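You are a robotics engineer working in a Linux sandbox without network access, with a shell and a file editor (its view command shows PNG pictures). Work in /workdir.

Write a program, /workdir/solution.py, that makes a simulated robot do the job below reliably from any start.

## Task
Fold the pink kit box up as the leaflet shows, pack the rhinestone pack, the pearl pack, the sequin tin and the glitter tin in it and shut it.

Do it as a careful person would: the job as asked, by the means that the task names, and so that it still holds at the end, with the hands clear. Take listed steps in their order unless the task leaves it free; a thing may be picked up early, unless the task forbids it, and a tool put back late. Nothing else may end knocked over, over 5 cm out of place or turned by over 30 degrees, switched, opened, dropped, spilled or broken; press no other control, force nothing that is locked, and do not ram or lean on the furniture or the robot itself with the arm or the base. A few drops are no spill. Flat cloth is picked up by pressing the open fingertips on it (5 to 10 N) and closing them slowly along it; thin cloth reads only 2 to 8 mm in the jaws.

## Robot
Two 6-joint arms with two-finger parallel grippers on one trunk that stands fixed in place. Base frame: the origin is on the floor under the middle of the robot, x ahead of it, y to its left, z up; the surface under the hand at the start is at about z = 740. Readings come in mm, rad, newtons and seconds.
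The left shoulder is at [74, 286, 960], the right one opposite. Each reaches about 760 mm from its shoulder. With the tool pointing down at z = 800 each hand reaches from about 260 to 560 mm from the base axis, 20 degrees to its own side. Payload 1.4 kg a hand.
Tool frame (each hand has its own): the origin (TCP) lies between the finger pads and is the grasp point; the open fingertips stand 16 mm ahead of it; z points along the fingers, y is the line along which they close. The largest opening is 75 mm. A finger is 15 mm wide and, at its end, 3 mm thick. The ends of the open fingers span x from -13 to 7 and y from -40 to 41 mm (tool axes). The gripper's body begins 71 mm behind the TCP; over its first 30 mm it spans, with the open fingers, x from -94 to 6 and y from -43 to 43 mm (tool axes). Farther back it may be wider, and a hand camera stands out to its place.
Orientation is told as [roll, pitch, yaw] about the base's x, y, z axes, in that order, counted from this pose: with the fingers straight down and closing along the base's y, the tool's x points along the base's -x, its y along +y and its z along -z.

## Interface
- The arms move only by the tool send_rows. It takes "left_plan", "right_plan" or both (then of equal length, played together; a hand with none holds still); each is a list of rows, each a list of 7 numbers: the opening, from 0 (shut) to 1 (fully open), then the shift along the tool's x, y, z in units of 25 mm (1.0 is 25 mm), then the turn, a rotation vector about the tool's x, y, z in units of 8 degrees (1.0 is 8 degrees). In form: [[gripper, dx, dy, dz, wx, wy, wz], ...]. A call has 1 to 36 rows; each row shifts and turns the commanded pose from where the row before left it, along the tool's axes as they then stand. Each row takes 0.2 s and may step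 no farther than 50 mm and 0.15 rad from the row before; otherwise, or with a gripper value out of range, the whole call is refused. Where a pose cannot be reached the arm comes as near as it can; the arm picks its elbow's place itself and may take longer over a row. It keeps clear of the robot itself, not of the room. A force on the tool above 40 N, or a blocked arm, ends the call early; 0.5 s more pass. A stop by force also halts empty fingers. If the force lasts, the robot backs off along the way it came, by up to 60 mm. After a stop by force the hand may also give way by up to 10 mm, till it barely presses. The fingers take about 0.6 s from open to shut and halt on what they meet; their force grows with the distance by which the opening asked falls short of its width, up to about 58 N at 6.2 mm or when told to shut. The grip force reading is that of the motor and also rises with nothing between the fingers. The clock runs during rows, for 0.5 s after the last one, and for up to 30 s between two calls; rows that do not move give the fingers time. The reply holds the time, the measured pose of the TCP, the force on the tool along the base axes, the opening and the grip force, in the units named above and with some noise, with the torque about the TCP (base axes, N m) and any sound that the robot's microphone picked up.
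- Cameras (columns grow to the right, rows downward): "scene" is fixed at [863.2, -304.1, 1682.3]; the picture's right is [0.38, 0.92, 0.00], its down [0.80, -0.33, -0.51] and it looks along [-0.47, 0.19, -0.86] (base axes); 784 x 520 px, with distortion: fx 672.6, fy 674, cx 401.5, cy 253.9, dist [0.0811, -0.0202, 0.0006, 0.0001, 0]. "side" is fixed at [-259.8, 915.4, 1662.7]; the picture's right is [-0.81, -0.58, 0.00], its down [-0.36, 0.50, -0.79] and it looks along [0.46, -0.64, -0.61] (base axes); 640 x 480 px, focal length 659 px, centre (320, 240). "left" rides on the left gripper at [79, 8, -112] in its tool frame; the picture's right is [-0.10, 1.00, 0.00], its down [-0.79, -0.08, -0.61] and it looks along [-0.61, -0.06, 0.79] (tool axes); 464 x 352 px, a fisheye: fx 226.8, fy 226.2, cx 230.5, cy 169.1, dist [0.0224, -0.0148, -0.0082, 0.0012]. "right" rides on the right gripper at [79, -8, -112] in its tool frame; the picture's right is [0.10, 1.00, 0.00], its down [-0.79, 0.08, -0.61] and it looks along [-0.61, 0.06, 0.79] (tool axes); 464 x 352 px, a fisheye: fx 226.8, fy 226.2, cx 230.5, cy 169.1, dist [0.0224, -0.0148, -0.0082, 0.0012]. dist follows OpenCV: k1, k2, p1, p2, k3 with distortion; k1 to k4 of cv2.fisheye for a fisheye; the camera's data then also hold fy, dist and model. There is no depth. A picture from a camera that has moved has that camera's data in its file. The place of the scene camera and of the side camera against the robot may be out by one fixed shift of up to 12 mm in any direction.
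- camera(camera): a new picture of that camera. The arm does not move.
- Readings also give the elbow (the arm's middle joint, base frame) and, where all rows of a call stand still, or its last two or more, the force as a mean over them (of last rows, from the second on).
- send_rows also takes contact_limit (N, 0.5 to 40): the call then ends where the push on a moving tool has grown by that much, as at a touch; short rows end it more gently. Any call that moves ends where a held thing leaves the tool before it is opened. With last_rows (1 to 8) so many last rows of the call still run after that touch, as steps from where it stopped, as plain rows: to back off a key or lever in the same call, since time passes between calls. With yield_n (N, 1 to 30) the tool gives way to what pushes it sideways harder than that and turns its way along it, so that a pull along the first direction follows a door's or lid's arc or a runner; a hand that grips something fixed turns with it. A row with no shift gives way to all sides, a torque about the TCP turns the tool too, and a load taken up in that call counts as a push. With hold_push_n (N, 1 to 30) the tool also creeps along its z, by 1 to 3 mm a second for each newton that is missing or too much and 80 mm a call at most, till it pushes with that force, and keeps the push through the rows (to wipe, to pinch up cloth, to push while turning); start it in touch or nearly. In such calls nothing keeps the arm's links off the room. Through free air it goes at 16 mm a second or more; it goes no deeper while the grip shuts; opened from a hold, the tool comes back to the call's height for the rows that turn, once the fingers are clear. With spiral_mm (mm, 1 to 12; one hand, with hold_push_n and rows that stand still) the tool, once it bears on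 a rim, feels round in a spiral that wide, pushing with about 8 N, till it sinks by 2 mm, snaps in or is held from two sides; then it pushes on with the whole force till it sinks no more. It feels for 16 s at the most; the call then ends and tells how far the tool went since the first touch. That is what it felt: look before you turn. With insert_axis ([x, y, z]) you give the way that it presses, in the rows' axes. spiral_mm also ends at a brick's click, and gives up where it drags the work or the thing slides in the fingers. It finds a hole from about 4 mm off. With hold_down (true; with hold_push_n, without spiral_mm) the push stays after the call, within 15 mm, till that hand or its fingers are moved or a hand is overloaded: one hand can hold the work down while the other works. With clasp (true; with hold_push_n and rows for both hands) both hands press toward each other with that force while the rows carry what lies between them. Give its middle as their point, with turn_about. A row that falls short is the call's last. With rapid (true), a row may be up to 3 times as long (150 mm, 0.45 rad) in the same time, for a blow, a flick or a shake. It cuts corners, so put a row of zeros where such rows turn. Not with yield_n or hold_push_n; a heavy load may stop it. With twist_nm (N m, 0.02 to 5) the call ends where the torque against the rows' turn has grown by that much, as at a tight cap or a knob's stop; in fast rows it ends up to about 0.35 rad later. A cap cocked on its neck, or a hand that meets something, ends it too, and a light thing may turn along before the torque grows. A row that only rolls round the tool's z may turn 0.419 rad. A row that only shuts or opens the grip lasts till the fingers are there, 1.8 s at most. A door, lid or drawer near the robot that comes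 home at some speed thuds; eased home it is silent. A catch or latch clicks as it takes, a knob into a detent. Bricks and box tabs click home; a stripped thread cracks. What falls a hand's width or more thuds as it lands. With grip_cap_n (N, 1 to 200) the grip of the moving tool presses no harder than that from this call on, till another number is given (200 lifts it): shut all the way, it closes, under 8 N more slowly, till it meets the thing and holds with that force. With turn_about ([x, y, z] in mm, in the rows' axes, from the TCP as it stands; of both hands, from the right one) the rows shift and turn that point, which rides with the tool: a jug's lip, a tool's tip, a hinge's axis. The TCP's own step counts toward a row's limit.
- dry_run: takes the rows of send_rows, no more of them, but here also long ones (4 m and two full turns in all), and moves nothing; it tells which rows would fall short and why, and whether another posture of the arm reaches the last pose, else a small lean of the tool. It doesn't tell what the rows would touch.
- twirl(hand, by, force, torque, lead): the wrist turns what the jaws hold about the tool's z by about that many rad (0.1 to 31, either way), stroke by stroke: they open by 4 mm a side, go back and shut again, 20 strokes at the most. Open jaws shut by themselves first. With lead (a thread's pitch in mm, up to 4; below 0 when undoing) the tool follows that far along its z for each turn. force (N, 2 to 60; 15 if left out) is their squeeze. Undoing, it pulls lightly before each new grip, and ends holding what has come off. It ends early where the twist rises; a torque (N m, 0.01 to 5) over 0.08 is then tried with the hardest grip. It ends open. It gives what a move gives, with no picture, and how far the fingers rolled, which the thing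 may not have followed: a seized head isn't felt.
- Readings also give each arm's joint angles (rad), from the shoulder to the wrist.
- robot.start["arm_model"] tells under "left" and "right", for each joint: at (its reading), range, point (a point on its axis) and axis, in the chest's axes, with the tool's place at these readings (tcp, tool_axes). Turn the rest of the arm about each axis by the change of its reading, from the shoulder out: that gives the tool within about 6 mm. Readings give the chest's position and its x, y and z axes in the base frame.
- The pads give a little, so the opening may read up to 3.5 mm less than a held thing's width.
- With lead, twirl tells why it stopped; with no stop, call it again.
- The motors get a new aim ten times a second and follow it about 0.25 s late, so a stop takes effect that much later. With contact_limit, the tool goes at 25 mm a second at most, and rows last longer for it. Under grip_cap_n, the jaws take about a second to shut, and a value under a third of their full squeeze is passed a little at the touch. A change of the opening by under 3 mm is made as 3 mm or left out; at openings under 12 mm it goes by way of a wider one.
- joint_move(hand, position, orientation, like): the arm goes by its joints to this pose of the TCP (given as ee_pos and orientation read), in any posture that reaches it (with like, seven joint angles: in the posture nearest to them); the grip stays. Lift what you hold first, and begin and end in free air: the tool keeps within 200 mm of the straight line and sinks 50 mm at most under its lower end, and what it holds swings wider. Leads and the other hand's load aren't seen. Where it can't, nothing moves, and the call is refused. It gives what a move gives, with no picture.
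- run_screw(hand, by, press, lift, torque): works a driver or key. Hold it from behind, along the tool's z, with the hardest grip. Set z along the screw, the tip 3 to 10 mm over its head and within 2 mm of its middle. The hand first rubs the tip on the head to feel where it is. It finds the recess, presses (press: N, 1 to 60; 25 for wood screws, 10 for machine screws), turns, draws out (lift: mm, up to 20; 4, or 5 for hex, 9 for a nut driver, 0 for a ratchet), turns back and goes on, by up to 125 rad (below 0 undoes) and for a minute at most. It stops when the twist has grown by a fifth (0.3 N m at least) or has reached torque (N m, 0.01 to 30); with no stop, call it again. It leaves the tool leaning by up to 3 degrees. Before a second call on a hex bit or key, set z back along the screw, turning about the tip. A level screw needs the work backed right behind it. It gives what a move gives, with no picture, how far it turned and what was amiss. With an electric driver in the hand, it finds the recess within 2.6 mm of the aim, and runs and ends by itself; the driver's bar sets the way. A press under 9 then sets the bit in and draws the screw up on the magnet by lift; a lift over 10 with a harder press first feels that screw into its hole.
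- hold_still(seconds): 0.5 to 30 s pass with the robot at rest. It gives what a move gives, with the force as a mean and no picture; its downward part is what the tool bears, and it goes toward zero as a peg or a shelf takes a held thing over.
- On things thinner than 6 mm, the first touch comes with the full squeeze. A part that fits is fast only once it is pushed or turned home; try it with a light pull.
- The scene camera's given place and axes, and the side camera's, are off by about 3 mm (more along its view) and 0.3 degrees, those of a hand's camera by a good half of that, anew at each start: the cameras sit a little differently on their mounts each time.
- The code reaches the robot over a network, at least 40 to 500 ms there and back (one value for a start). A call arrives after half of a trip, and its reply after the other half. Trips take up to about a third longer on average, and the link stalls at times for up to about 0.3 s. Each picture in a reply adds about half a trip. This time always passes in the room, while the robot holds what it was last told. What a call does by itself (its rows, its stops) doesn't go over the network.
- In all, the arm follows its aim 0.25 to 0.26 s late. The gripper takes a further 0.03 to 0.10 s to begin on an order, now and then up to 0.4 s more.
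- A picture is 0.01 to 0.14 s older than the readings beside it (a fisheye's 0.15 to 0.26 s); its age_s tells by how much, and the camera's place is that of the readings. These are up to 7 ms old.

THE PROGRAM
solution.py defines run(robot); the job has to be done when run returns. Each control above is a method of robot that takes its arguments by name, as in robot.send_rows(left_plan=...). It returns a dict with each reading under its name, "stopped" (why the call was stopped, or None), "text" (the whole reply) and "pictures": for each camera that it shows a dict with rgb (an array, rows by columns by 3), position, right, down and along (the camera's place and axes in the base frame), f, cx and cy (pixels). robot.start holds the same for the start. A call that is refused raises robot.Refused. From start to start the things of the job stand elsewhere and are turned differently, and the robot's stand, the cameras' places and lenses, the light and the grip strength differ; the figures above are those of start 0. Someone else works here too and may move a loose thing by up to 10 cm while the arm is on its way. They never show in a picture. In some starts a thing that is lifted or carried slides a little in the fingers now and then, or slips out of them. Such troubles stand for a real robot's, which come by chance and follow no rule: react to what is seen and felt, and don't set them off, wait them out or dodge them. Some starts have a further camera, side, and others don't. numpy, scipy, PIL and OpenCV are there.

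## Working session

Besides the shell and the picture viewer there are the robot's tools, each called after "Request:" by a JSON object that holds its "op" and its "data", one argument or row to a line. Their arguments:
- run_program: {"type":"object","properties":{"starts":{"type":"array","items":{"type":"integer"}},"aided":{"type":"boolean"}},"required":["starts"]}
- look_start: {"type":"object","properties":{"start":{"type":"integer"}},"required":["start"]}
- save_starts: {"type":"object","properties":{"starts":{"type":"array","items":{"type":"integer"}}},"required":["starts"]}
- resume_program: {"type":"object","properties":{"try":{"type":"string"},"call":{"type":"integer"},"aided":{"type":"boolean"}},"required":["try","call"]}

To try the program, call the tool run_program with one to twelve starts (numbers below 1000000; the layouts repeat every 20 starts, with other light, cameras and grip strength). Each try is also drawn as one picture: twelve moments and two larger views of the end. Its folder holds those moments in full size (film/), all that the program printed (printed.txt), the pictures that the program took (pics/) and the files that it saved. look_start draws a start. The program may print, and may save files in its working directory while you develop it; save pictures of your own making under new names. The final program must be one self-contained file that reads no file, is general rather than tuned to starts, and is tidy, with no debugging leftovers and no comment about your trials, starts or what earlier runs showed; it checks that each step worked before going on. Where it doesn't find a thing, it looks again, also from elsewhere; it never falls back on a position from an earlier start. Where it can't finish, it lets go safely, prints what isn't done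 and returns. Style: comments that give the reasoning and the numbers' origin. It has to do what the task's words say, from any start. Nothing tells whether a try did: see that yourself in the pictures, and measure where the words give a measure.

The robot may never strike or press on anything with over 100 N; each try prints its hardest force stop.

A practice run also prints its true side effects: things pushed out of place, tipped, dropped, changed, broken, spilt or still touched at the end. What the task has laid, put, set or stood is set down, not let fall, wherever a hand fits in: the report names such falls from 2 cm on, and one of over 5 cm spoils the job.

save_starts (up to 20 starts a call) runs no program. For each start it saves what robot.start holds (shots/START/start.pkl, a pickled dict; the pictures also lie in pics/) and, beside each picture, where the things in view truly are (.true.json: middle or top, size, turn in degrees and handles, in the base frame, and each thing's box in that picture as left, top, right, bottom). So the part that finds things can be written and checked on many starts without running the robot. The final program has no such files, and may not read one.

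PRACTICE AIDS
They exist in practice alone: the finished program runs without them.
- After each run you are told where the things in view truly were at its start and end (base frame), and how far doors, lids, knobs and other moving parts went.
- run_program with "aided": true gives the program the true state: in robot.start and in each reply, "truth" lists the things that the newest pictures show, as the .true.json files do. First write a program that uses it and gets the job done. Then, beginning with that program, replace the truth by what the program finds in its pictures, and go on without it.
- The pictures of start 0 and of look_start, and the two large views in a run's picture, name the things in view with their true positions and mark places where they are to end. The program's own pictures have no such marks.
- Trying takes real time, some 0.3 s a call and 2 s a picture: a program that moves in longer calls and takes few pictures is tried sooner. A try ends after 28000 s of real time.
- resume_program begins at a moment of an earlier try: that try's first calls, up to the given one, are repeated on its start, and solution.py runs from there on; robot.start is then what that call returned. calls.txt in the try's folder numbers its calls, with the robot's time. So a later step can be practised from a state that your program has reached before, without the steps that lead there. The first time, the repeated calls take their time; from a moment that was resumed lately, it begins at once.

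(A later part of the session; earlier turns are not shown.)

```bash
cd /workdir && cat src/07_rig* src/08_start* src/09_drag*
```

```text
# ---------------------------------------------------------------- moving and looking

# One way to do a step: the arm, its poses and joint angles in turn, its opening, the numbers that were
# chosen, and the way in which the other hand holds the box meanwhile. A lower score is better.
Way = collections.namedtuple("Way", "score arm poses q width choice holder", defaults=[None])
AIM = unit([-0.3, 0, 0.95])  # in tool axes, the middle of what a hand's camera sees beyond the fingers


def best(ways, what):
    if not ways:
        raise Failed(f"no arm can {what}")
    return min(ways, key=lambda way: way.score)


def trunk_room(middles, radii):
    """How far the wrist and the hand stay from the bar that carries the arms."""
    return (np.hypot(np.maximum(middles[..., 0] - 162, 0), np.maximum(middles[..., 2] - 860, 0)) - radii)[..., 7:].min(-1)


class Rig:
    """Moves the arms and takes the pictures. It keeps what is known of the box, the board and the things."""

    def __init__(self, robot):
        self.robot = robot
        self.arms = self.left, self.right = Arm(robot.start, "left"), Arm(robot.start, "right")
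        self.eyes = {name: None for name in ("scene", "side") if name in robot.start["pictures"]}  # their true poses
        self.box = self.board = None
        self.things = kit()
        self.clicks = 0

    def other(self, arm):
        return self.right if arm is self.left else self.left

    def call(self, control, **arguments):
        reply = getattr(self.robot, control)(**arguments)
        for arm in self.arms if control != "camera" else []:
            arm.read(reply)
        self.clicks += str(reply.get("heard")).count("click")
        return reply

    def play(self, **options):
        """Sends the queued rows of both arms."""
        while arms := [arm for arm in self.arms if arm.queue]:
            count = min(36, max(len(arm.queue) for arm in arms))
            try:
                reply = self.call("send_rows", **{arm.hand + "_plan": arm.rows(count) for arm in arms}, **options)
                trouble = reply["stopped"] or next((reply[key] for key in reply if "out of reach" in key), None)
            except self.robot.Refused as refusal:
                trouble = str(refusal)
            if trouble:
                self.resync()
                raise (Slipped if "left the tool" in trouble else Stopped)(trouble)

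    def resync(self):
        """Rows are relative, and after a stop their starting point is unknown. A move by joints sets it anew."""
        for arm in self.arms:
            arm.rebase()
        for arm in self.arms:
            with contextlib.suppress(self.robot.Refused):
                self.call("joint_move", hand=arm.hand, position=arm.command[:3, 3].tolist(), like=np.insert(arm.motors, 2, 0).tolist(),
                          orientation=Rotation.from_matrix(arm.command[:3, :3] @ DOWN).as_euler("xyz").tolist())

    def wait(self, seconds):
        self.call("hold_still", seconds=seconds)

    def room(self, arm, middles, radii):
        """How far these balls stay from the robot's trunk and shoulder, the leaflet and the table."""
        x, y, z = np.moveaxis(middles, -1, 0)
        u, v, height = np.moveaxis(app(inv(self.board), middles), -1, 0)
        shoulder = (np.hypot(x - 70, y - arm.side * 295) - radii - 55)[..., 8:]
        # The leaflet stands beyond the middle of the board's far edge and leans away from it.
        leaflet = np.maximum((BOARD[0] + 15 - u) * 0.9 + (height + 10) * 0.42, abs(v + 35) - 260) - radii
        table = (z - LEVEL - 1.5 - radii)[..., radii > 9]
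        return np.min([trunk_room(middles, radii), shoulder.min(-1), leaflet.min(-1), table.min(-1)], 0)

    def card_room(self, box, middles, radii, but=()):
        """How far these balls stay from the box and from the things."""
        things = [thing for thing in self.things if thing.T is not None and thing.name not in but]
        return np.min([box.room(middles, radii, but)] + [thing.room(box, middles, radii) for thing in things], 0)

    def mutual(self, arm, q, width, other_q, other_width):
        """How far the arms stay from each other, in truth and as the robot reckons, which guards only the wrists."""
        other, n = self.other(arm), len(ARM_BALLS) + 4
        (a, r), (b, s) = arm.balls(q, width, nominal=True), other.balls(other_q, other_width, nominal=True)
        return np.minimum(apart(*arm.balls(q, width), *other.balls(other_q, other_width)),
                          apart(a[..., :n, :], r[:n], b[..., :n, :], s[:n]))

    def ways(self, arm, G, cost, width, boxes, choices, but=(), push=0, near=slice(None)):
        """Those of the candidates G, each a series of poses, that are in reach and clear: the best first.

        The poses picked by near are checked against the boxes, but for the panels that are to be touched."""
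        q, spare = arm.ik(G)
        k = np.flatnonzero(spare.min(1) > 0.08)
        if not len(k):
            return []
        q, spare = q[k], spare[k].min(1)
        middles, radii = arm.balls(q, width)
        # The robot checks the command against its trunk, and to push, the command lies beyond the hand.
        commanded = trunk_room(*arm.balls(q + arm.give(q, -push * Z), width, nominal=True)) - 5
        room = np.minimum(self.room(arm, middles, radii), commanded).min(1)
        card = np.min([self.card_room(box, middles[:, near], radii, but) for box in boxes], (0, 2))
        score = (cost[k] + 60 * short(spare, 0.3) + 0.5 * short(room, 20) + 10 * short(room, 6)
                 + 2 * short(card, 8) + 20 * short(card, 1))
        return [Way(score[i], arm, G[k[i]], q[i], width, [c[k[i]] for c in choices])
                for i in np.argsort(score) if room[i] > 0 and card[i] > -1]

    def pairs(self, workers, holders):
        """The best of the workers' ways, each with the best holder's way that keeps clear of it."""
        pairs, holders = [], holders[:400]
        q, scores = np.array([holder.q[-1] for holder in holders]), np.array([holder.score for holder in holders])
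        for way in workers[:14] if holders else []:
            if any(pair.score < way.score + scores[0] for pair in pairs):
                break
            clear = np.min([self.mutual(holders[0].arm, q, holders[0].width, at, way.width) for at in way.q[::-2]], 0)
            total = way.score + scores + 0.4 * short(clear, 30) + 10 * short(clear, 10)
            if clear[total.argmin()] > 0:
                pairs.append(way._replace(score=total.min(), holder=holders[total.argmin()]))
        return pairs

    def travel(self, arm, G, grip=None, floor=830):
        """Up, over and down to G by the lowest way that is clear. The fingertips end 12 mm below the hand's balls."""
        other, width, start = self.other(arm), max(arm.grip, grip or 0), arm.goal

        def lowest(q):
            middles, radii = arm.balls(q, 75)
            return (middles[:, 2] - radii).min()

        def clearance(path):
            """Where the way begins or ends close to something, it only has to lead away from that."""
            q = np.array(path)
            balls, places = arm.balls(q, width), arm.fk(q)[:, :3, 3]
            clear = np.min([self.room(arm, *balls), self.card_room(self.box, *balls) - 12,
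                            self.mutual(arm, q, width, other.q, other.width)], 0)
            excused = [short(clear[end] + 0.1 * np.linalg.norm(places - places[end], axis=1), 15) for end in (0, -1)]
            return (clear + np.maximum(*excused)).min()

        def above(T, height, pull):
            """Far out, the arm gets higher only by drawing in."""
            return shift(short(lowest(arm.ik(T)[0]), height) * (Z + pull * unit((arm.foot - T[:3, 3]) * [1, 1, 0]))) @ T

        found = []
        for rise, aside, pull in sorted(itertools.product((0, 35, 80, 140, 210), (0, 0.15, 0.32, 0.5), (0, 0.7)),
                                        key=lambda c: c[0] + 350 * c[1] + 30 * c[2]):
            with contextlib.suppress(Failed):
                high = above(G, floor + rise, pull)
                up, down = arm.line(start, above(start, floor + rise, pull), 25), arm.line(high, G, 20)
                middle = (up[-1] + arm.ik(high)[0]) / 2
                middle[0] += arm.sign[0] * arm.side * aside
                while lowest(middle) < floor + rise and middle[1] > arm.limits[1, 0] + 0.1:
                    middle[1] -= 0.04
                over = arm.swing(up[-1], middle) + arm.swing(middle, arm.ik(high)[0])
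                clear = clearance([arm.q_goal] + up + over + down)
                found.append((clear - 0.01 * rise, up, over, down))
                if clear > 12:
                    break
        clear, up, over, down = max(found, key=lambda way: way[0], default=(-1, [], [], []))
        if clear < 0:
            raise Failed(f"no clear way for the {arm.hand} arm to {G[:3, 3].round()}")
        arm.add(up, 0 * Z).add(over, grip=grip).add(down).touch = TIP
        self.play()

    def park(self, *arms):
        """High up on its own side, where it neither hides the box nor is in the other arm's way."""
        for arm in arms:
            G = pose(lean(180 + arm.side * 10, arm.side * 10, 10), [300, arm.side * 400 + 30, 930])
            if gap(arm.goal, G)[0] > 25:
                self.travel(arm, G)

    def grip(self, way):
        """Comes in along the fingers and shuts them on a wall."""
        self.travel(way.arm, way.poses[0], way.width)
        way.arm.to(way.poses[1], 12).to(grip=0, rows=4)
        self.play()

    def release(self, arm, opening, back=55):
        """Ends the push first, since the hand would drop as the fingers open, and draws back along them."""
        arm.to(push=0 * Z).to(grip=opening, rows=3).to(arm.goal @ shift(-back * Z), 15)
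        self.play()

    def let_go(self):
        """Takes both hands off whatever they may touch."""
        for arm in self.arms:
            arm.cancel()
        for arm in self.arms:
            for back in (60, 30, 10):
                with contextlib.suppress(Failed):
                    if arm.push.any() or self.box and self.card_room(self.box, *arm.balls(arm.q, arm.width)) < 30:
                        self.release(arm, min(75, arm.width + 18), back)
                    break
                arm.cancel()

    @contextlib.contextmanager
    def recovering(self):
        try:
            yield
        except Failed as trouble:
            print("letting go:", trouble)
            self.let_go()

    def prepare(self, camera, picture):
        view = View(picture, [np.concatenate(parts) for parts in zip(*(arm.balls(arm.q, arm.width) for arm in self.arms))])
        if camera not in self.eyes:
            arm = self.left if camera == "left" else self.right
            view.T = view.given = arm.pose @ inv(arm.nominal(arm.motors)) @ view.T
            view.doubt = (1.5, 0.004)
        elif self.eyes[camera] is not None:
            view.T = view.given = self.eyes[camera]
            view.doubt = (0.4, 0.0006)
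        return view

    def view(self, camera):
        if camera not in self.eyes:
            self.wait(0.5)  # a hand's picture is older than the readings
        return self.prepare(camera, self.call("camera", camera=camera)["pictures"][camera])

    def fixed_views(self):
        return [self.view(camera) for camera in self.eyes]

    def peer(self, point, offset):
        """A picture of this point by whichever hand's camera gets nearest to that offset from it."""
        ways = []
        for arm in self.arms:
            azimuth = heading(point - arm.foot)
            turn, toward, by, back = grid(np.arange(-120, 121, 20), [-60, 0, 60], [0, 15, 30], [0, 50, 100])
            R, eye = lean(azimuth + 180 + turn, azimuth + toward, by), point + offset - np.outer(back, np.r_[polar(1, azimuth), 0])
            off_aim = np.degrees(np.arccos(np.clip((R @ AIM * unit(point - eye)).sum(1), -1, 1)))
            G = pose(R, eye - R @ arm.mount[:3, 3])
            cost = 0.5 * off_aim + 0.15 * back + 0.02 * abs(turn) + 0.02 * np.linalg.norm(G[:, :3, 3] - arm.goal[:3, 3], axis=1)
            ways += self.ways(arm, np.stack([G @ shift(30 * Z), G], 1), cost, 75, [self.box], [])[:1]
        way = best(ways, "look there")
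        self.park(self.other(way.arm))
        self.travel(way.arm, way.poses[-1], 75)
        return self.view(way.arm.hand)

    def look(self, views=(), *doubts, only=NAMES):
        """Finds the box anew. Each doubt is a list of ways in which some of its creases may now stand."""
        views = list(views) + self.fixed_views()
        named = {name for choices in doubts for name in choices[0]}
        sure = [name for name in only if not any(name in carried(n) for n in named)]
        box, share = fit_box(self.box, views, [], 10, (14, 8, 4, 2), sure)
        if share < 0.55:  # it may have been moved
            for view in views:
                view.T = view.given
            elsewhere, more = fit_box(search_box(views, self.box, 130, 30), views, [], 10, (14, 8, 4, 2), sure)
            box, share = fit_box(elsewhere if more > share + 0.1 else box, views, [], 4, (4, 2), sure)
        if share < 0.3:
            raise Failed("the box is not seen")
        for choices in doubts:
            box = best_choice(box, views, choices)
        fitted, _ = fit_box(box, views, [name for name in only if name in named or box.angles[name] > 3], 4, (5, 3, 2), only)
        self.box = Box(fitted.T, box.angles | {name: max(0.0, fitted.angles[name]) for name in named})
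        return views


def tries(count, complaint):
    yield from range(count)
    raise Failed(complaint)


# ---------------------------------------------------------------- getting ready

def find_blank(rig):
    """Finds the blank and the board. The fixed cameras' poses are fitted to the blank, which thus sets the frame."""
    views = [rig.prepare(camera, rig.robot.start["pictures"][camera]) for camera in rig.eyes]
    rig.box = search_box(views, Box(shift([400, 100, LEVEL])), 300, 90)
    rig.board = search_board(views, rig.box)
    for tried in tries(3, "the blank is not seen"):
        for arm in rig.arms:  # out of the cameras' way, and elsewhere each time
            rig.travel(arm, pose(lean(180), [300 - 30 * tried, arm.side * (400 + 50 * tried) + 30, 930 + 30 * tried]))
        views = rig.fixed_views()
        rig.box, share = fit_box(search_box(views, Box(shift([400, 100, LEVEL])), 300, 90), views, [], 30, (12, 6, 3, 2))
        if share > 0.55:
            rig.eyes = {camera: view.T for camera, view in zip(rig.eyes, views)}
            rig.board = search_board(views, rig.box)
            for thing in rig.things:
                thing.find(views, rig.board, rig.box)
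            return


def shoot(rig, arm):
    """Adds what a picture of the flat blank tells about this arm's errors."""
    view = rig.view(arm.hand)
    expected, view.doubt = view.given, (20, 0.06)
    for search_first in (False, True):
        view.T = expected
        view.given = rig.box.T @ inv(search_box([view], rig.box, 70, 15).T) @ expected if search_first else expected
        _, share = fit_box(rig.box, [view], [], 0.01, (30, 20, 12, 6, 3, 2, 2))
        if share > 0.7 and len(view.edges(rig.box)["at"]) > 80:
            arm.shots.append((arm.motors, arm.way, view.T @ inv(arm.mount), pose_weight(view, rig.box, arm.mount)))
            return arm.calibrate()


def calibrate(rig, arm):
    """Shows the hand's camera the blank from postures like those of the work; high up while the errors are unknown."""
    other, draw = rig.other(arm), np.random.default_rng(0).uniform
    rig.park(other)
    for _ in tries(20, f"the {arm.hand} hand's camera does not see the blank"):
        if len(arm.shots) >= 11:
            return
        with rig.recovering():
            # The fixed cameras tell whether the blank has stayed. If so, their noise is not taken over.
            before = rig.box
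            for _ in tries(500, "no posture to look from"):
                p = app(rig.box.T, [draw(-130, 130), draw(-170, 250 if arm.side > 0 else 100), 150 if len(arm.shots) < 3 else draw(55, 110)])
                azimuth = heading(p - arm.foot)
                G = pose(lean(azimuth + 180 + draw(-80, 80), azimuth + draw(-70, 70), draw(0, 45)), p)
                q, spare = arm.ik(G)
                if spare > 0.2 and min(rig.room(arm, *arm.balls(q, 75)), rig.mutual(arm, q, 75, other.q, 75)) > 40:
                    break
            rig.travel(arm, G, floor=800)
            rig.look()
            distance, angle = gap(before.T, rig.box.T)
            if distance < 3 and angle < 0.015:
                rig.box = before
            shoot(rig, arm)


def find_thing(rig, thing):
    """Looks for it with the fixed cameras, then from above the box and from along the board."""
    rig.park(*rig.arms)
    if thing.find(rig.look(), rig.board, rig.box):
        return
    for point in [app(rig.board, [0, v, 0]) for v in (-240, -420)] + [rig.box.T[:3, 3], app(rig.board, [0, 250, 0])]:
        with rig.recovering():
            if thing.find([rig.peer(point, 300 * Z)] + rig.fixed_views(), rig.board, rig.box):
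                return
    raise Failed(f"the {thing.name} is not seen")


def get_ready(rig):
    find_blank(rig)
    for arm in (rig.right, rig.left):
        calibrate(rig, arm)
    for thing in rig.things:
        if thing.T is None:
            find_thing(rig, thing)


# ---------------------------------------------------------------- holding and sliding the box

SIDES = ["left side", "right side"]
ROLLS = [0, -10, 10, -20, 20, -30, 30]


def jaws_at(F, y, flip, roll, tilt, width, x, z):
    """The jaws across a crease F, with the tip of the inner pad at (x, y, z).

    Tilt leans the fingers to point outward, roll leans them along the crease, flip turns the hand round."""
    y, flip, roll, tilt, width, x, z = np.broadcast_arrays(y, flip, roll, tilt, width, x, z)
    upright = lean(90 * flip)
    R = spin(1, -np.radians(tilt)) @ spin(0, np.radians(roll)) @ upright
    corner = np.where(roll == 0, -2.5, np.where(roll * flip < 0, 5, -10))  # the lowest place on the fingertip's end
    tip = np.stack([corner, -np.sign(upright[..., 0, 1]) * width / 2, 16 + 0 * corner], -1)
    return F @ pose(R, np.stack([x, y, z], -1) - (R @ tip[..., None])[..., 0])


def side_grips(rig, arm, box, name, then, places, height=18):
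    """Ways to take a side by its faces, and then to give the box each of these motions and the side each angle."""
    F = box.crease(name)
    v, flip, roll = grid(places, [1, -1], ROLLS)
    upright = jaws_at(F, v * np.sign(F[:3, 1] @ box.T[:3, 1]), flip, roll, 0, 0, 0, height)
    G = [motion @ hinged(F, angle - 90) @ upright for motion, angle in [(np.eye(4), box.angles[name])] + then]
    G = np.stack([G[0] @ shift(-50 * Z)] + G, 1)
    reach = arm.ik(G[:, -1] @ shift(-55 * Z))[1]  # to draw back at the end
    cost = 0.1 * abs(roll) + 0.1 * abs(v - places[0]) + 500 * short(reach, 0.08)
    return rig.ways(arm, G, cost, 28, [box], [[name] * len(v)], but=[name, "base"], near=slice(2))


def plan_drag(rig, T):
    """The box is slid by a side that is up, with that side 2 mm off the board. The grip is above what is packed."""
    box, ways = rig.box, []
    motions = [shift(2 * Z) @ between(box.T, T, t) @ inv(box.T) for t in (0, 0.5, 1)] + [T @ inv(box.T)]
    for arm, name in itertools.product(rig.arms, SIDES):
        if box.angles[name] > 55:
            ways += side_grips(rig, arm, box, name, [(motion, box.angles[name]) for motion in motions], [0, 25, -25], 24)[:1]
    return best(ways, "slide the box there")


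def drag(rig, T):
    way = plan_drag(rig, T)
    rig.park(rig.other(way.arm))
    rig.grip(way)
    for G in way.poses[2:]:
        way.arm.to(G, 8)
    rig.play()
    way.arm.to(shift(-way.arm.lag() * [1, 1, 0]) @ way.arm.goal, 4)  # friction has held it back
    rig.play()
    way.arm.q_goal = way.arm.q
    rig.box = Box(T, rig.box.angles)
    rig.release(way.arm, way.width)
    rig.look([rig.view(way.arm.hand)])


def sites(rig, middle):
    """Places on the board to which the box can slide without meeting anything, the nearest to the middle first."""
    box = rig.box
    skew = heading(rig.board[:3, 0])  # the box may also turn from the board's way toward the robot's
    u, v, yaw = grid(np.arange(-75, 76, 15), np.arange(-300, 161, 15), np.arange(min(0, -skew) - 10, max(0, -skew) + 15, 10))
    T = rig.board @ pose(spin(2, np.radians(yaw)), np.column_stack([u, v, 0 * u]))
    T = T[np.argsort(np.linalg.norm(T[:, :2, 3] - middle, axis=1) + 2 * abs(yaw + skew) + abs(yaw))]
    shape = Box(np.eye(4), box.angles)
    corners = app(T, np.vstack(list(shape.outlines().values())))
    raised = np.where(corners[..., 2] > LEVEL + 20, corners[..., 0], np.inf)
    T = T[(app(inv(rig.board), corners)[..., 0].max(1) < BOARD[0] + 22) & (raised.min(1) > 185)]  # the leaflet and the trunk
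    loose = [app(thing.T, thing.corners[::2] * [1, 1, 0]) for thing in rig.things if thing.T is not None and thing.in_box is None]
    points = np.vstack(loose + [np.zeros(3)])
    for site in T:
        room = shape.room(app(inv(between(box.T, site, np.linspace(0, 1, 9))), points), np.full(len(points), 9))
        if room.min() > min(12, room[0] - 1):
            yield site


def score(plan, box):
    try:
        return plan(box).score
    except Failed:
        return np.inf


def choose_site(rig, plan, middle=(400, 80), good=14):
    """The score of the place at which the plan works best, and that place: None if the box had better stay."""
    found = [(score(plan, rig.box), None)]
    for site in itertools.islice(sites(rig, middle), 300) if max(rig.box.angles[name] for name in SIDES) > 55 else []:
        if found[-1][0] < good or len(found) > 12:
            break
        if (there := score(plan, Box(site, rig.box.angles))) < np.inf:
            with contextlib.suppress(Failed):
                found.append((there + 0.2 * plan_drag(rig, site).score, site))
    return min(found, key=lambda place: place[0] + (0 if place[1] is None else 8))


def bring(rig, plan, middle=(400, 80), good=14):
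    """The plan's way, after the box has been slid to a better place for it if need be."""
    if choose_site(rig, plan, middle, good)[1] is not None:
        rig.park(*rig.arms)
        views = rig.look()
        for thing in rig.things:  # someone may have moved them
            if thing.in_box is None:
                thing.find(views, rig.board, rig.box)
        if (site := choose_site(rig, plan, middle, good)[1]) is not None:
            drag(rig, site)
    return plan(rig.box)
```

```bash
cd /workdir && cat src/10_flaps*; cat src/12_pack*
```

```text
# ---------------------------------------------------------------- the sides, the lid's wings and its flap

# A crease springs back to about 0.6 of the angle at which it was held for some seconds.
# Each flap: its length, where along the crease it can be pinched, the angle it is to keep, the angle it is bent to.
# The sides go no farther, as their ears then meet the walls. The wings must pass inside the sides.
Flap = collections.namedtuple("Flap", "length places rest peak")
FLAPS = {"left side": Flap(53, [0, -28, 28, -55, 55], 80, 146), "right side": Flap(53, [0, -28, 28, -55, 55], 80, 146),
         "left lid wing": Flap(45.5, [-10, 5, -25], 87, 152), "right lid wing": Flap(45.5, [10, -5, 25], 87, 152),
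         "lid flap": Flap(46.3, [0, -15, 15], 55, 104)}
PIN = 22  # N on the inner fingertip: less lets the blank creep, and the robot stops at 40
STEEP = 34  # from this angle on, a flap's edge slides up a pad that closes on it (friction 0.6)
LEAD = 103  # mm that the command may run ahead of the hand before the robot takes the arm for blocked


def profile(length, angle):
    """A flap seen along its crease: points up its outer face, and last the inner corner of its edge."""
    along, across = polar(1, angle), polar(1.5, angle + 90)
    return np.vstack([np.outer(np.linspace(0, length, 50), along) - across, length * along + across])


def pin_depth(length, angle):
    """How far inside the crease the inner fingertip stands: close for lifting, far in to leave room for bending over."""
    return min(14 if angle < 20 else 20 if angle < STEEP else 58, 68 - profile(length, angle)[:, 0].max())


def plan_pinch(rig, box, name, gently=False):
    flap, F, angle = FLAPS[name], box.crease(name), box.angles[name]
    depth = pin_depth(flap.length, angle)
    tops = [17] if gently or angle < 3.5 else [36, 30, 24] if angle < STEEP else [32, 26, 20]  # how far the hand tilts
    y, flip, roll, top = grid(flap.places, [1, -1], [0, -12, 12, -24, 24], tops)
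    G = np.stack([jaws_at(F, y, flip, roll, tilt, width, x, z) for tilt, width, x, z in
                  ((-2, 75, -depth, 1.5), (top, 55, -depth, 4), (top, 75, -depth, 4), (0, 75, -min(depth, 25), 80))], 1)
    # The board has to back the inner fingertip, and the outer one too while that gropes for a low edge.
    backed = inside(rig.board, app(F, np.column_stack([0 * y + (flap.length if angle < 8 else -depth), y, 0 * y])))
    k, ways = np.flatnonzero(backed > 14), []
    for arm in rig.arms if len(k) else []:
        arm.touch = TIP
        q = arm.ik(G[k])[0][:, :3]
        pressing = q + arm.give(q, -18 * Z)
        spare = np.minimum(pressing - arm.limits[:, 0], arm.limits[:, 1] - pressing).min((1, 2))
        turn = np.abs(q[:, 0, 5] - arm.q_goal[5]) if gap(arm.goal, F)[0] < 200 else 0
        cost = (0.2 * abs(roll[k]) + 0.02 * abs(y[k] - flap.places[0]) + 0.7 * (max(tops) - top[k]) + 300 * short(spare, 0.06) + turn
                + 1.5 * short(LEAD, arm.lead(q[:, 1], -(PIN if angle < 25 else 18) * Z)) + 0.2 * short(70, arm.lead(q[:, 0], -PIN * Z)))
        ways += rig.ways(arm, G[k], cost, 75, [box], [y[k], flip[k], roll[k], top[k]], but=[name, PANELS[name][0]], push=PIN)[:1]
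    return best(ways, f"pinch the {name}")


def plan_flap(rig, box, name):
    """The hardest of the pinches that this flap still needs."""
    angles = [box.angles[name]] + [angle for angle in (10, 30, 70) if angle > box.angles[name] + 5]
    return max((plan_pinch(rig, box.folded({name: angle}), name) for angle in angles), key=lambda way: way.score)


class Pinch:
    """One hand folds a flap: its inner fingertip pins the card down, and the hand tilts and closes about that tip.

    The card is too light to stay down while a crease bends, so the same hand has to hold it."""

    def __init__(self, rig, name, slips=0):
        # A low edge sits on the very end of the pad. If it has slipped off, it is lifted less far and from lower down.
        self.gently = rig.box.angles[name] < 3.5 or rig.box.angles[name] < 12 and slips % 3 > 0
        way = plan_pinch(rig, rig.box, name, self.gently)
        self.rig, self.name, self.arm = rig, name, way.arm
        self.last_tilt = way.choice[3] - 5 * (self.gently and slips % 3 == 2)
        self.y, self.flip, self.roll, self.top = way.choice
        self.F, self.length, self.angle = rig.box.crease(name), FLAPS[name].length, rig.box.angles[name]
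        self.depth = pin_depth(self.length, self.angle)
        edge = profile(self.length, self.angle)
        self.tilt = -2.3 - 0.6 * min(slips, 3) if edge[-2, 1] < 6 else 0  # the outer tip goes down to the board
        self.width = min(72, self.depth + edge[:, 0].max())
        self.inner_tip = app(inv(self.at(0, 75, 0)), app(self.F, [0, self.y, 0]))

    def at(self, tilt, width, depth, up=0):
        return jaws_at(self.F, self.y, self.flip, self.roll, tilt, width, -depth, self.heel(tilt) + up)

    @staticmethod
    def heel(tilt):
        """The pad's tip rises as the finger, 3 mm thick, rolls on to its back."""
        return 1.5 + 3 * max(0, math.sin(math.radians(tilt)))

    def in_jaws(self, angle, tilt):
        """The flap's profile as (across the jaws, up the pads) from the inner fingertip."""
        return (profile(self.length, angle) - [-self.depth, self.heel(tilt)]) @ spin(2, math.radians(tilt))[:2, :2]

    def press(self, G, step, share, **more):
        """Queues a move with the card pinned. The share is that of the inner finger in bearing the push."""
        arm = self.arm
        arm.touch = self.inner_tip * [1, share * self.width / 75, 1]
        return arm.to(G, step, -Z * PIN * min(1, LEAD / arm.lead(arm.ik(G)[0], -PIN * Z)), **more)

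    def hover(self, G):
        distance, angle = gap(self.arm.goal, G)
        if distance < 170 and angle < 0.6 and self.arm.goal[2, 3] > LEVEL + 75:
            with contextlib.suppress(Failed):
                self.arm.to(G, 20, grip=75)
        if not self.arm.queue:
            self.rig.park(self.rig.other(self.arm))
            self.rig.travel(self.arm, G, 75)
        self.rig.play()

    def inspect(self):
        """From straight above, a low flap's angle hardly shows, so a second picture is taken from its inner side."""
        views = []
        for depths in ((130, 90), (min(self.depth, 25),)):
            depth = next((depth for depth in depths if self.rig.ways(
                self.arm, self.at(0, 75, depth, 75)[None, None], np.zeros(1), 75, [self.rig.box], [])), None)
            if depth is not None:
                self.hover(self.at(0, 75, depth, 75))
                views.append(self.rig.view(self.arm.hand))
        self.rig.look(views, any_angle(self.name))

    def lift(self):
        """The outer pad grips the flap's edge by friction and carries it up as the hand tilts."""
        arm, start = self.arm, self.angle
        edge = self.in_jaws(self.angle, self.tilt)[-2]
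        for _ in range(6):  # the jaws follow no step under 3 mm
            self.width -= 3.05
            self.press(self.at(self.tilt, self.width + 1, self.depth - 1), 3, 0.7, grip=self.width, rows=2).to()
            self.rig.play()
            if arm.squeeze >= 9.5:
                break
        bite, weak = edge[0] - self.width, 0
        for self.tilt in np.linspace(self.tilt, self.last_tilt, math.ceil((self.last_tilt - self.tilt) / 5) + 1)[1:]:
            while self.in_jaws(self.angle, self.tilt)[-2, 1] < max(0, edge[1]) and self.angle < 110:
                self.angle += 0.5
            # The squeeze fades as the flap rises, but closing would knock a low edge off the pad.
            needed = self.in_jaws(self.angle, self.tilt)[-2, 0] - bite
            if not self.gently and (needed < self.width - 2.5 and arm.squeeze < 12 or arm.squeeze < 6.5):
                self.width = max(8, min(needed, self.width - 3.05))
            self.press(self.at(self.tilt, self.width + 1, self.depth - 1), 30, 1, grip=self.width, rows=2).to(rows=3 if self.tilt > 12 else 1)
            self.rig.play()
            weak = weak + 1 if arm.squeeze < 2 else 0
            if weak == 2 and start < 20 or self.gently and arm.squeeze < 6.3:
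                break
        while start >= 20 and self.in_jaws(self.angle, self.tilt)[-2, 0] > self.width + 3:  # the edge has slid up the pad
            self.angle += 1

    def bend_over(self, peak):
        """The outer finger pushes the flap's face over, toward the inner one."""
        start, first_tilt, peak = self.angle, self.tilt, max(self.angle + 1, min(peak, 110 + 1.25 * self.depth))
        for angle in np.linspace(start, peak, math.ceil((peak - start) / 6) + 1)[1:]:
            tilt = np.interp(angle, [start, max(105, start + 25)], [first_tilt, self.top])
            if angle > 110:  # the outer fingertip must stay on the flap
                tilt = min(tilt, heading(self.in_jaws(angle, 0)[31]))
            flap = self.in_jaws(angle, tilt)
            if flap[:, 0].min() < 2:
                break
            self.angle, self.tilt, self.width = angle, tilt, flap[flap[:, 1] > -0.5, 0].max()
            self.press(self.at(tilt, self.width, self.depth), 20, np.interp(angle, [120, 170], [1, 0]), grip=self.width)
        self.rig.play()

    def fold(self, peak, hold):
        rig, arm, start = self.rig, self.arm, self.angle
        opening = min(75, self.width + 9)
        self.hover(self.at(self.tilt, opening, self.depth, 75))
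        arm.to(self.at(self.tilt, opening, self.depth, 60), 15, grip=opening).to(self.at(self.tilt, opening, self.depth, 7), 12)
        arm.to(self.at(self.tilt, opening, self.depth, -5), 3).to(rows=2)  # a push that meets nothing would swing the wrist
        self.press(self.at(self.tilt, opening, self.depth), 3, 0.15 if self.tilt < 0 else 1)
        with contextlib.suppress(Stopped):  # the way out is the same, and the next look tells what was gained
            if start < STEEP:
                self.lift()
            if start >= STEEP or start >= 20 and arm.squeeze < 5.5:
                self.bend_over(peak)
            if start > 12 or arm.squeeze > 2:
                rig.wait(hold)
        rig.box = rig.box.folded({self.name: max(start, min(0.6 * self.angle, 0.65 * (self.angle - 11)))})
        # The flap springs back against the outer finger, so the card stays pinned until the jaws are open.
        tilt = min(30, max(self.tilt, 25) if self.angle > 140 else self.tilt)
        arm.touch = self.inner_tip
        arm.to(self.at(tilt, self.width, self.depth), 10, -10 * Z).to(self.at(tilt, 75, self.depth), 10, grip=75, rows=2)
        arm.to(self.at(min(tilt, 15), 75, self.depth, 8), 12, 0 * Z).to(self.at(0, 75, min(self.depth, 25), 75), 15)
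        rig.play()


def raise_flap(rig, name):
    """Pinch by pinch, since each one takes the flap some 40 degrees beyond where it then stays."""
    flap, bends, slips, before = FLAPS[name], 0, 0, -9
    for _ in tries(30, f"the {name} does not stay up"):
        with rig.recovering():
            if rig.box.angles[name] < STEEP or score(lambda box: plan_pinch(rig, box, name), rig.box) == np.inf:
                bring(rig, lambda box: plan_flap(rig, box, name), good=16 if rig.box.angles[name] < 3.5 else 30)
            Pinch(rig, name).inspect()
            if rig.box.angles[name] >= flap.rest - 2 * max(0, bends - 2):
                return
            slips, before = slips + 1 if rig.box.angles[name] < before + 2.5 else 0, rig.box.angles[name]
            pinch = Pinch(rig, name, slips)
            peak = flap.peak + 5 * max(0, bends - 1)
            bends += pinch.angle > flap.rest - 20
            pinch.fold(peak, 7 + 2 * bends)


def raise_sides(rig):
    """The handier side first: once it is up, the box can be slid by it."""
    for name in sorted(SIDES, key=lambda name: score(lambda box: plan_flap(rig, box, name), rig.box)):
        raise_flap(rig, name)


# ---------------------------------------------------------------- packing

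FLOOR = LEVEL + 1.5
SLOTS = [(u, 2 + v) for u, v in itertools.product((-31, 31), (34, -34))]  # quarters of the box's floor
PAD = np.array([-4, 0, 9])  # in tool axes, the middle of the part of a pad that gets beside a thing


def plan_pack(rig, box, thing):
    """A pack is taken across its 42 mm. The hand leans only about the jaws' line, alike at both ends, so it stays level."""
    middle, ways = thing.T[:3, 3], []
    taken = [other.in_box[:2, 3] for other in rig.things if other.in_box is not None]
    slots = np.array([slot for slot in SLOTS if all(np.linalg.norm(slot - at) > 45 for at in taken)] or SLOTS, float)
    turns = np.arange(0, 360, 30) if thing.round else heading(thing.T[:3, 1]) + np.array([0, 180])
    pick, place, by, slot = grid(turns, heading(box.T[:3, 0]) + np.arange(0, 360, 90),
                                 [0, -10, 10, -20, 20, -30, 30], np.arange(len(slots)))

    def held_at(point, yaw, level):
        """The fingertips' lowest corner is at this level."""
        R = lean(yaw, yaw, by)
        p = point - R @ PAD
        p[:, 2] = level - np.minimum((R @ [5, 0, 16])[:, 2], (R @ [-10, 0, 16])[:, 2])
        return pose(R, p)

    # The fingertips stay 3.5 mm above whatever lies under them.
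    jaws = np.array([np.r_[polar(32, yaw + 90), 0] for yaw in pick])
    over_board = np.maximum(inside(rig.board, middle + jaws), inside(rig.board, middle - jaws)) > -14
    bottom = middle[2] - 9
    level = np.maximum(bottom, np.where(over_board, LEVEL - 1.5, 0)) + 3.5
    grasp = held_at(middle, pick, level)
    put = held_at(app(box.T, np.pad(slots[slot], ((0, 0), (0, 1)))), place, FLOOR + level - bottom)
    # The far slots are filled first, and the packs lie lengthwise, which leaves room for the fingers between the rows.
    crosswise = abs(np.sin(np.radians(place - heading(box.T[:3, 1]))))
    cost = 0.35 * abs(by) + 2 * (level - bottom - 3.5) + 6 * crosswise * (not thing.round) - 0.03 * slots[slot] @ [0.5, 1]
    for arm in rig.arms:
        inward = (arm.foot - middle) * [1, 1, 0]  # far out, the hand can rise only by drawing in
        above = 65 * Z + unit(inward) * np.clip(np.linalg.norm(inward) - 490, 0, 45)
        G = np.stack([shift(above) @ grasp, grasp, put, shift(68 * Z) @ put, shift(22 * Z) @ grasp], 1)
        # A hand that is already above it had better stay as it is turned.
        there = (np.linalg.norm(G[:, 0, :3, 3] - arm.goal[:3, 3], axis=1) < 25) & (G[:, 0, :3, 0] @ arm.goal[:3, 0] > 0.98)
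        ways += rig.ways(arm, G, cost - 8 * there, 2 * thing.half[0] + 3, [box], [], but=[thing.name])[:1]
    return best(ways, f"pack the {thing.name}")


def draw_nearer(rig, thing):
    """A thing that lies where it cannot be taken level is slid 90 mm closer, under the shut fingertips."""
    middle, ways = thing.T[:3, 3], []
    for arm in rig.arms:
        R, _, by = leans(arm, middle, np.arange(-60, 61, 30), [0, 15, 30, 42])
        i, aside = grid(np.arange(len(R)), [0, -25, 25, -50, 50])
        pull = spin(2, np.radians(heading(arm.foot - middle) + aside)) @ (90 * X)
        G = np.stack([standing(R[i], middle + t * pull + z * Z) for t, z in ((0.3, 55), (0, 17), (0, 9), (1, 9), (1, 65))], 1)
        way_free = rig.card_room(rig.box, middle + pull[:, None] * np.linspace(0.4, 1, 4)[:, None], np.full(4, 32), [thing.name])
        cost = 0.2 * by[i] + 0.1 * abs(aside) + 5 * short(way_free, 5) + 2 * short(inside(rig.board, middle + pull), 35)
        ways += rig.ways(arm, G, cost, 0, [rig.box], [], but=[thing.name])[:1]
    way = best(ways, f"reach the {thing.name}")
    rig.park(rig.other(way.arm))
    rig.travel(way.arm, way.poses[0], 0)
    way.arm.to(way.poses[1], 12).to(way.poses[2], 4).to(push=-5 * Z).to(way.poses[3], 6).to(push=0 * Z).to(way.poses[4], 12)
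    thing.T = None
    rig.play()


def is_packed(rig, thing):
    """Flat on the box's floor, and far enough from its walls to let the lid's wings and flap by."""
    corners = app(inv(rig.box.T) @ thing.T, thing.corners)
    return bool((np.abs(corners[:, :2] - [0, 6]) < [70, 73]).all())


def pick(rig, thing, way):
    """Finds the thing again from just above it, takes it and lifts it. Returns the way that it then goes."""
    for _ in tries(4, f"the {thing.name} keeps moving"):
        rig.park(rig.other(way.arm))
        rig.travel(way.arm, way.poses[0], 75)
        if not thing.find([rig.view(way.arm.hand)], rig.board, rig.box):
            find_thing(rig, thing)
        way = plan_pack(rig, rig.box, thing)
        distance, angle = gap(way.arm.goal, way.poses[0])
        if distance < 15 and angle < 0.6:
            break
    arm = way.arm
    arm.to(way.poses[0], 10, grip=64, rows=2).to(way.poses[4], 12).to(way.poses[1], 6).to()
    rig.play()
    arm.to(grip=0, rows=7)
    rig.play(grip_cap_n=20)
    if arm.width < 12:
        raise Failed(f"the {thing.name} was missed")
    return way


def carry(rig, thing, way):
    """Sets the thing down in its slot, or back where it was if the way there fails. It is never dropped."""
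    arm, in_hand = way.arm, inv(way.poses[1]) @ thing.T
    thing.T = None
    for above, down in ((way.poses[3], way.poses[2]), (way.poses[0], way.poses[1])):
        try:
            rig.travel(arm, above, floor=840)
            arm.to(shift(14 * Z) @ down, 10).to(down, 4, -4 * Z).to(rows=2)
            rig.play()
            break
        except Slipped:
            raise
        except Failed as trouble:
            print("putting it back:", trouble)
            arm.cancel()
    thing.T = arm.pose @ in_hand
    arm.to(push=0 * Z, grip=arm.width + 1).to(grip=min(75, max(arm.width, 2 * thing.half[0]) + 9), rows=3).to(above, 12)
    rig.play(grip_cap_n=200)


def pack(rig, name):
    thing = next(thing for thing in rig.things if thing.name == name)

    def plan(box):
        return plan_pack(rig, box, thing)

    for _ in tries(6, f"the {thing.name} is not packed"):
        with rig.recovering():
            find_thing(rig, thing)
            if choose_site(rig, plan, (380, 30), 25)[0] > 70:
                draw_nearer(rig, thing)
                find_thing(rig, thing)
            way = pick(rig, thing, bring(rig, plan, (380, 30), 25))
            carry(rig, thing, way)
            if thing.find(rig.look([rig.view(way.arm.hand)]), rig.board, rig.box) and is_packed(rig, thing):
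                thing.in_box = inv(rig.box.T) @ thing.T
                return
```

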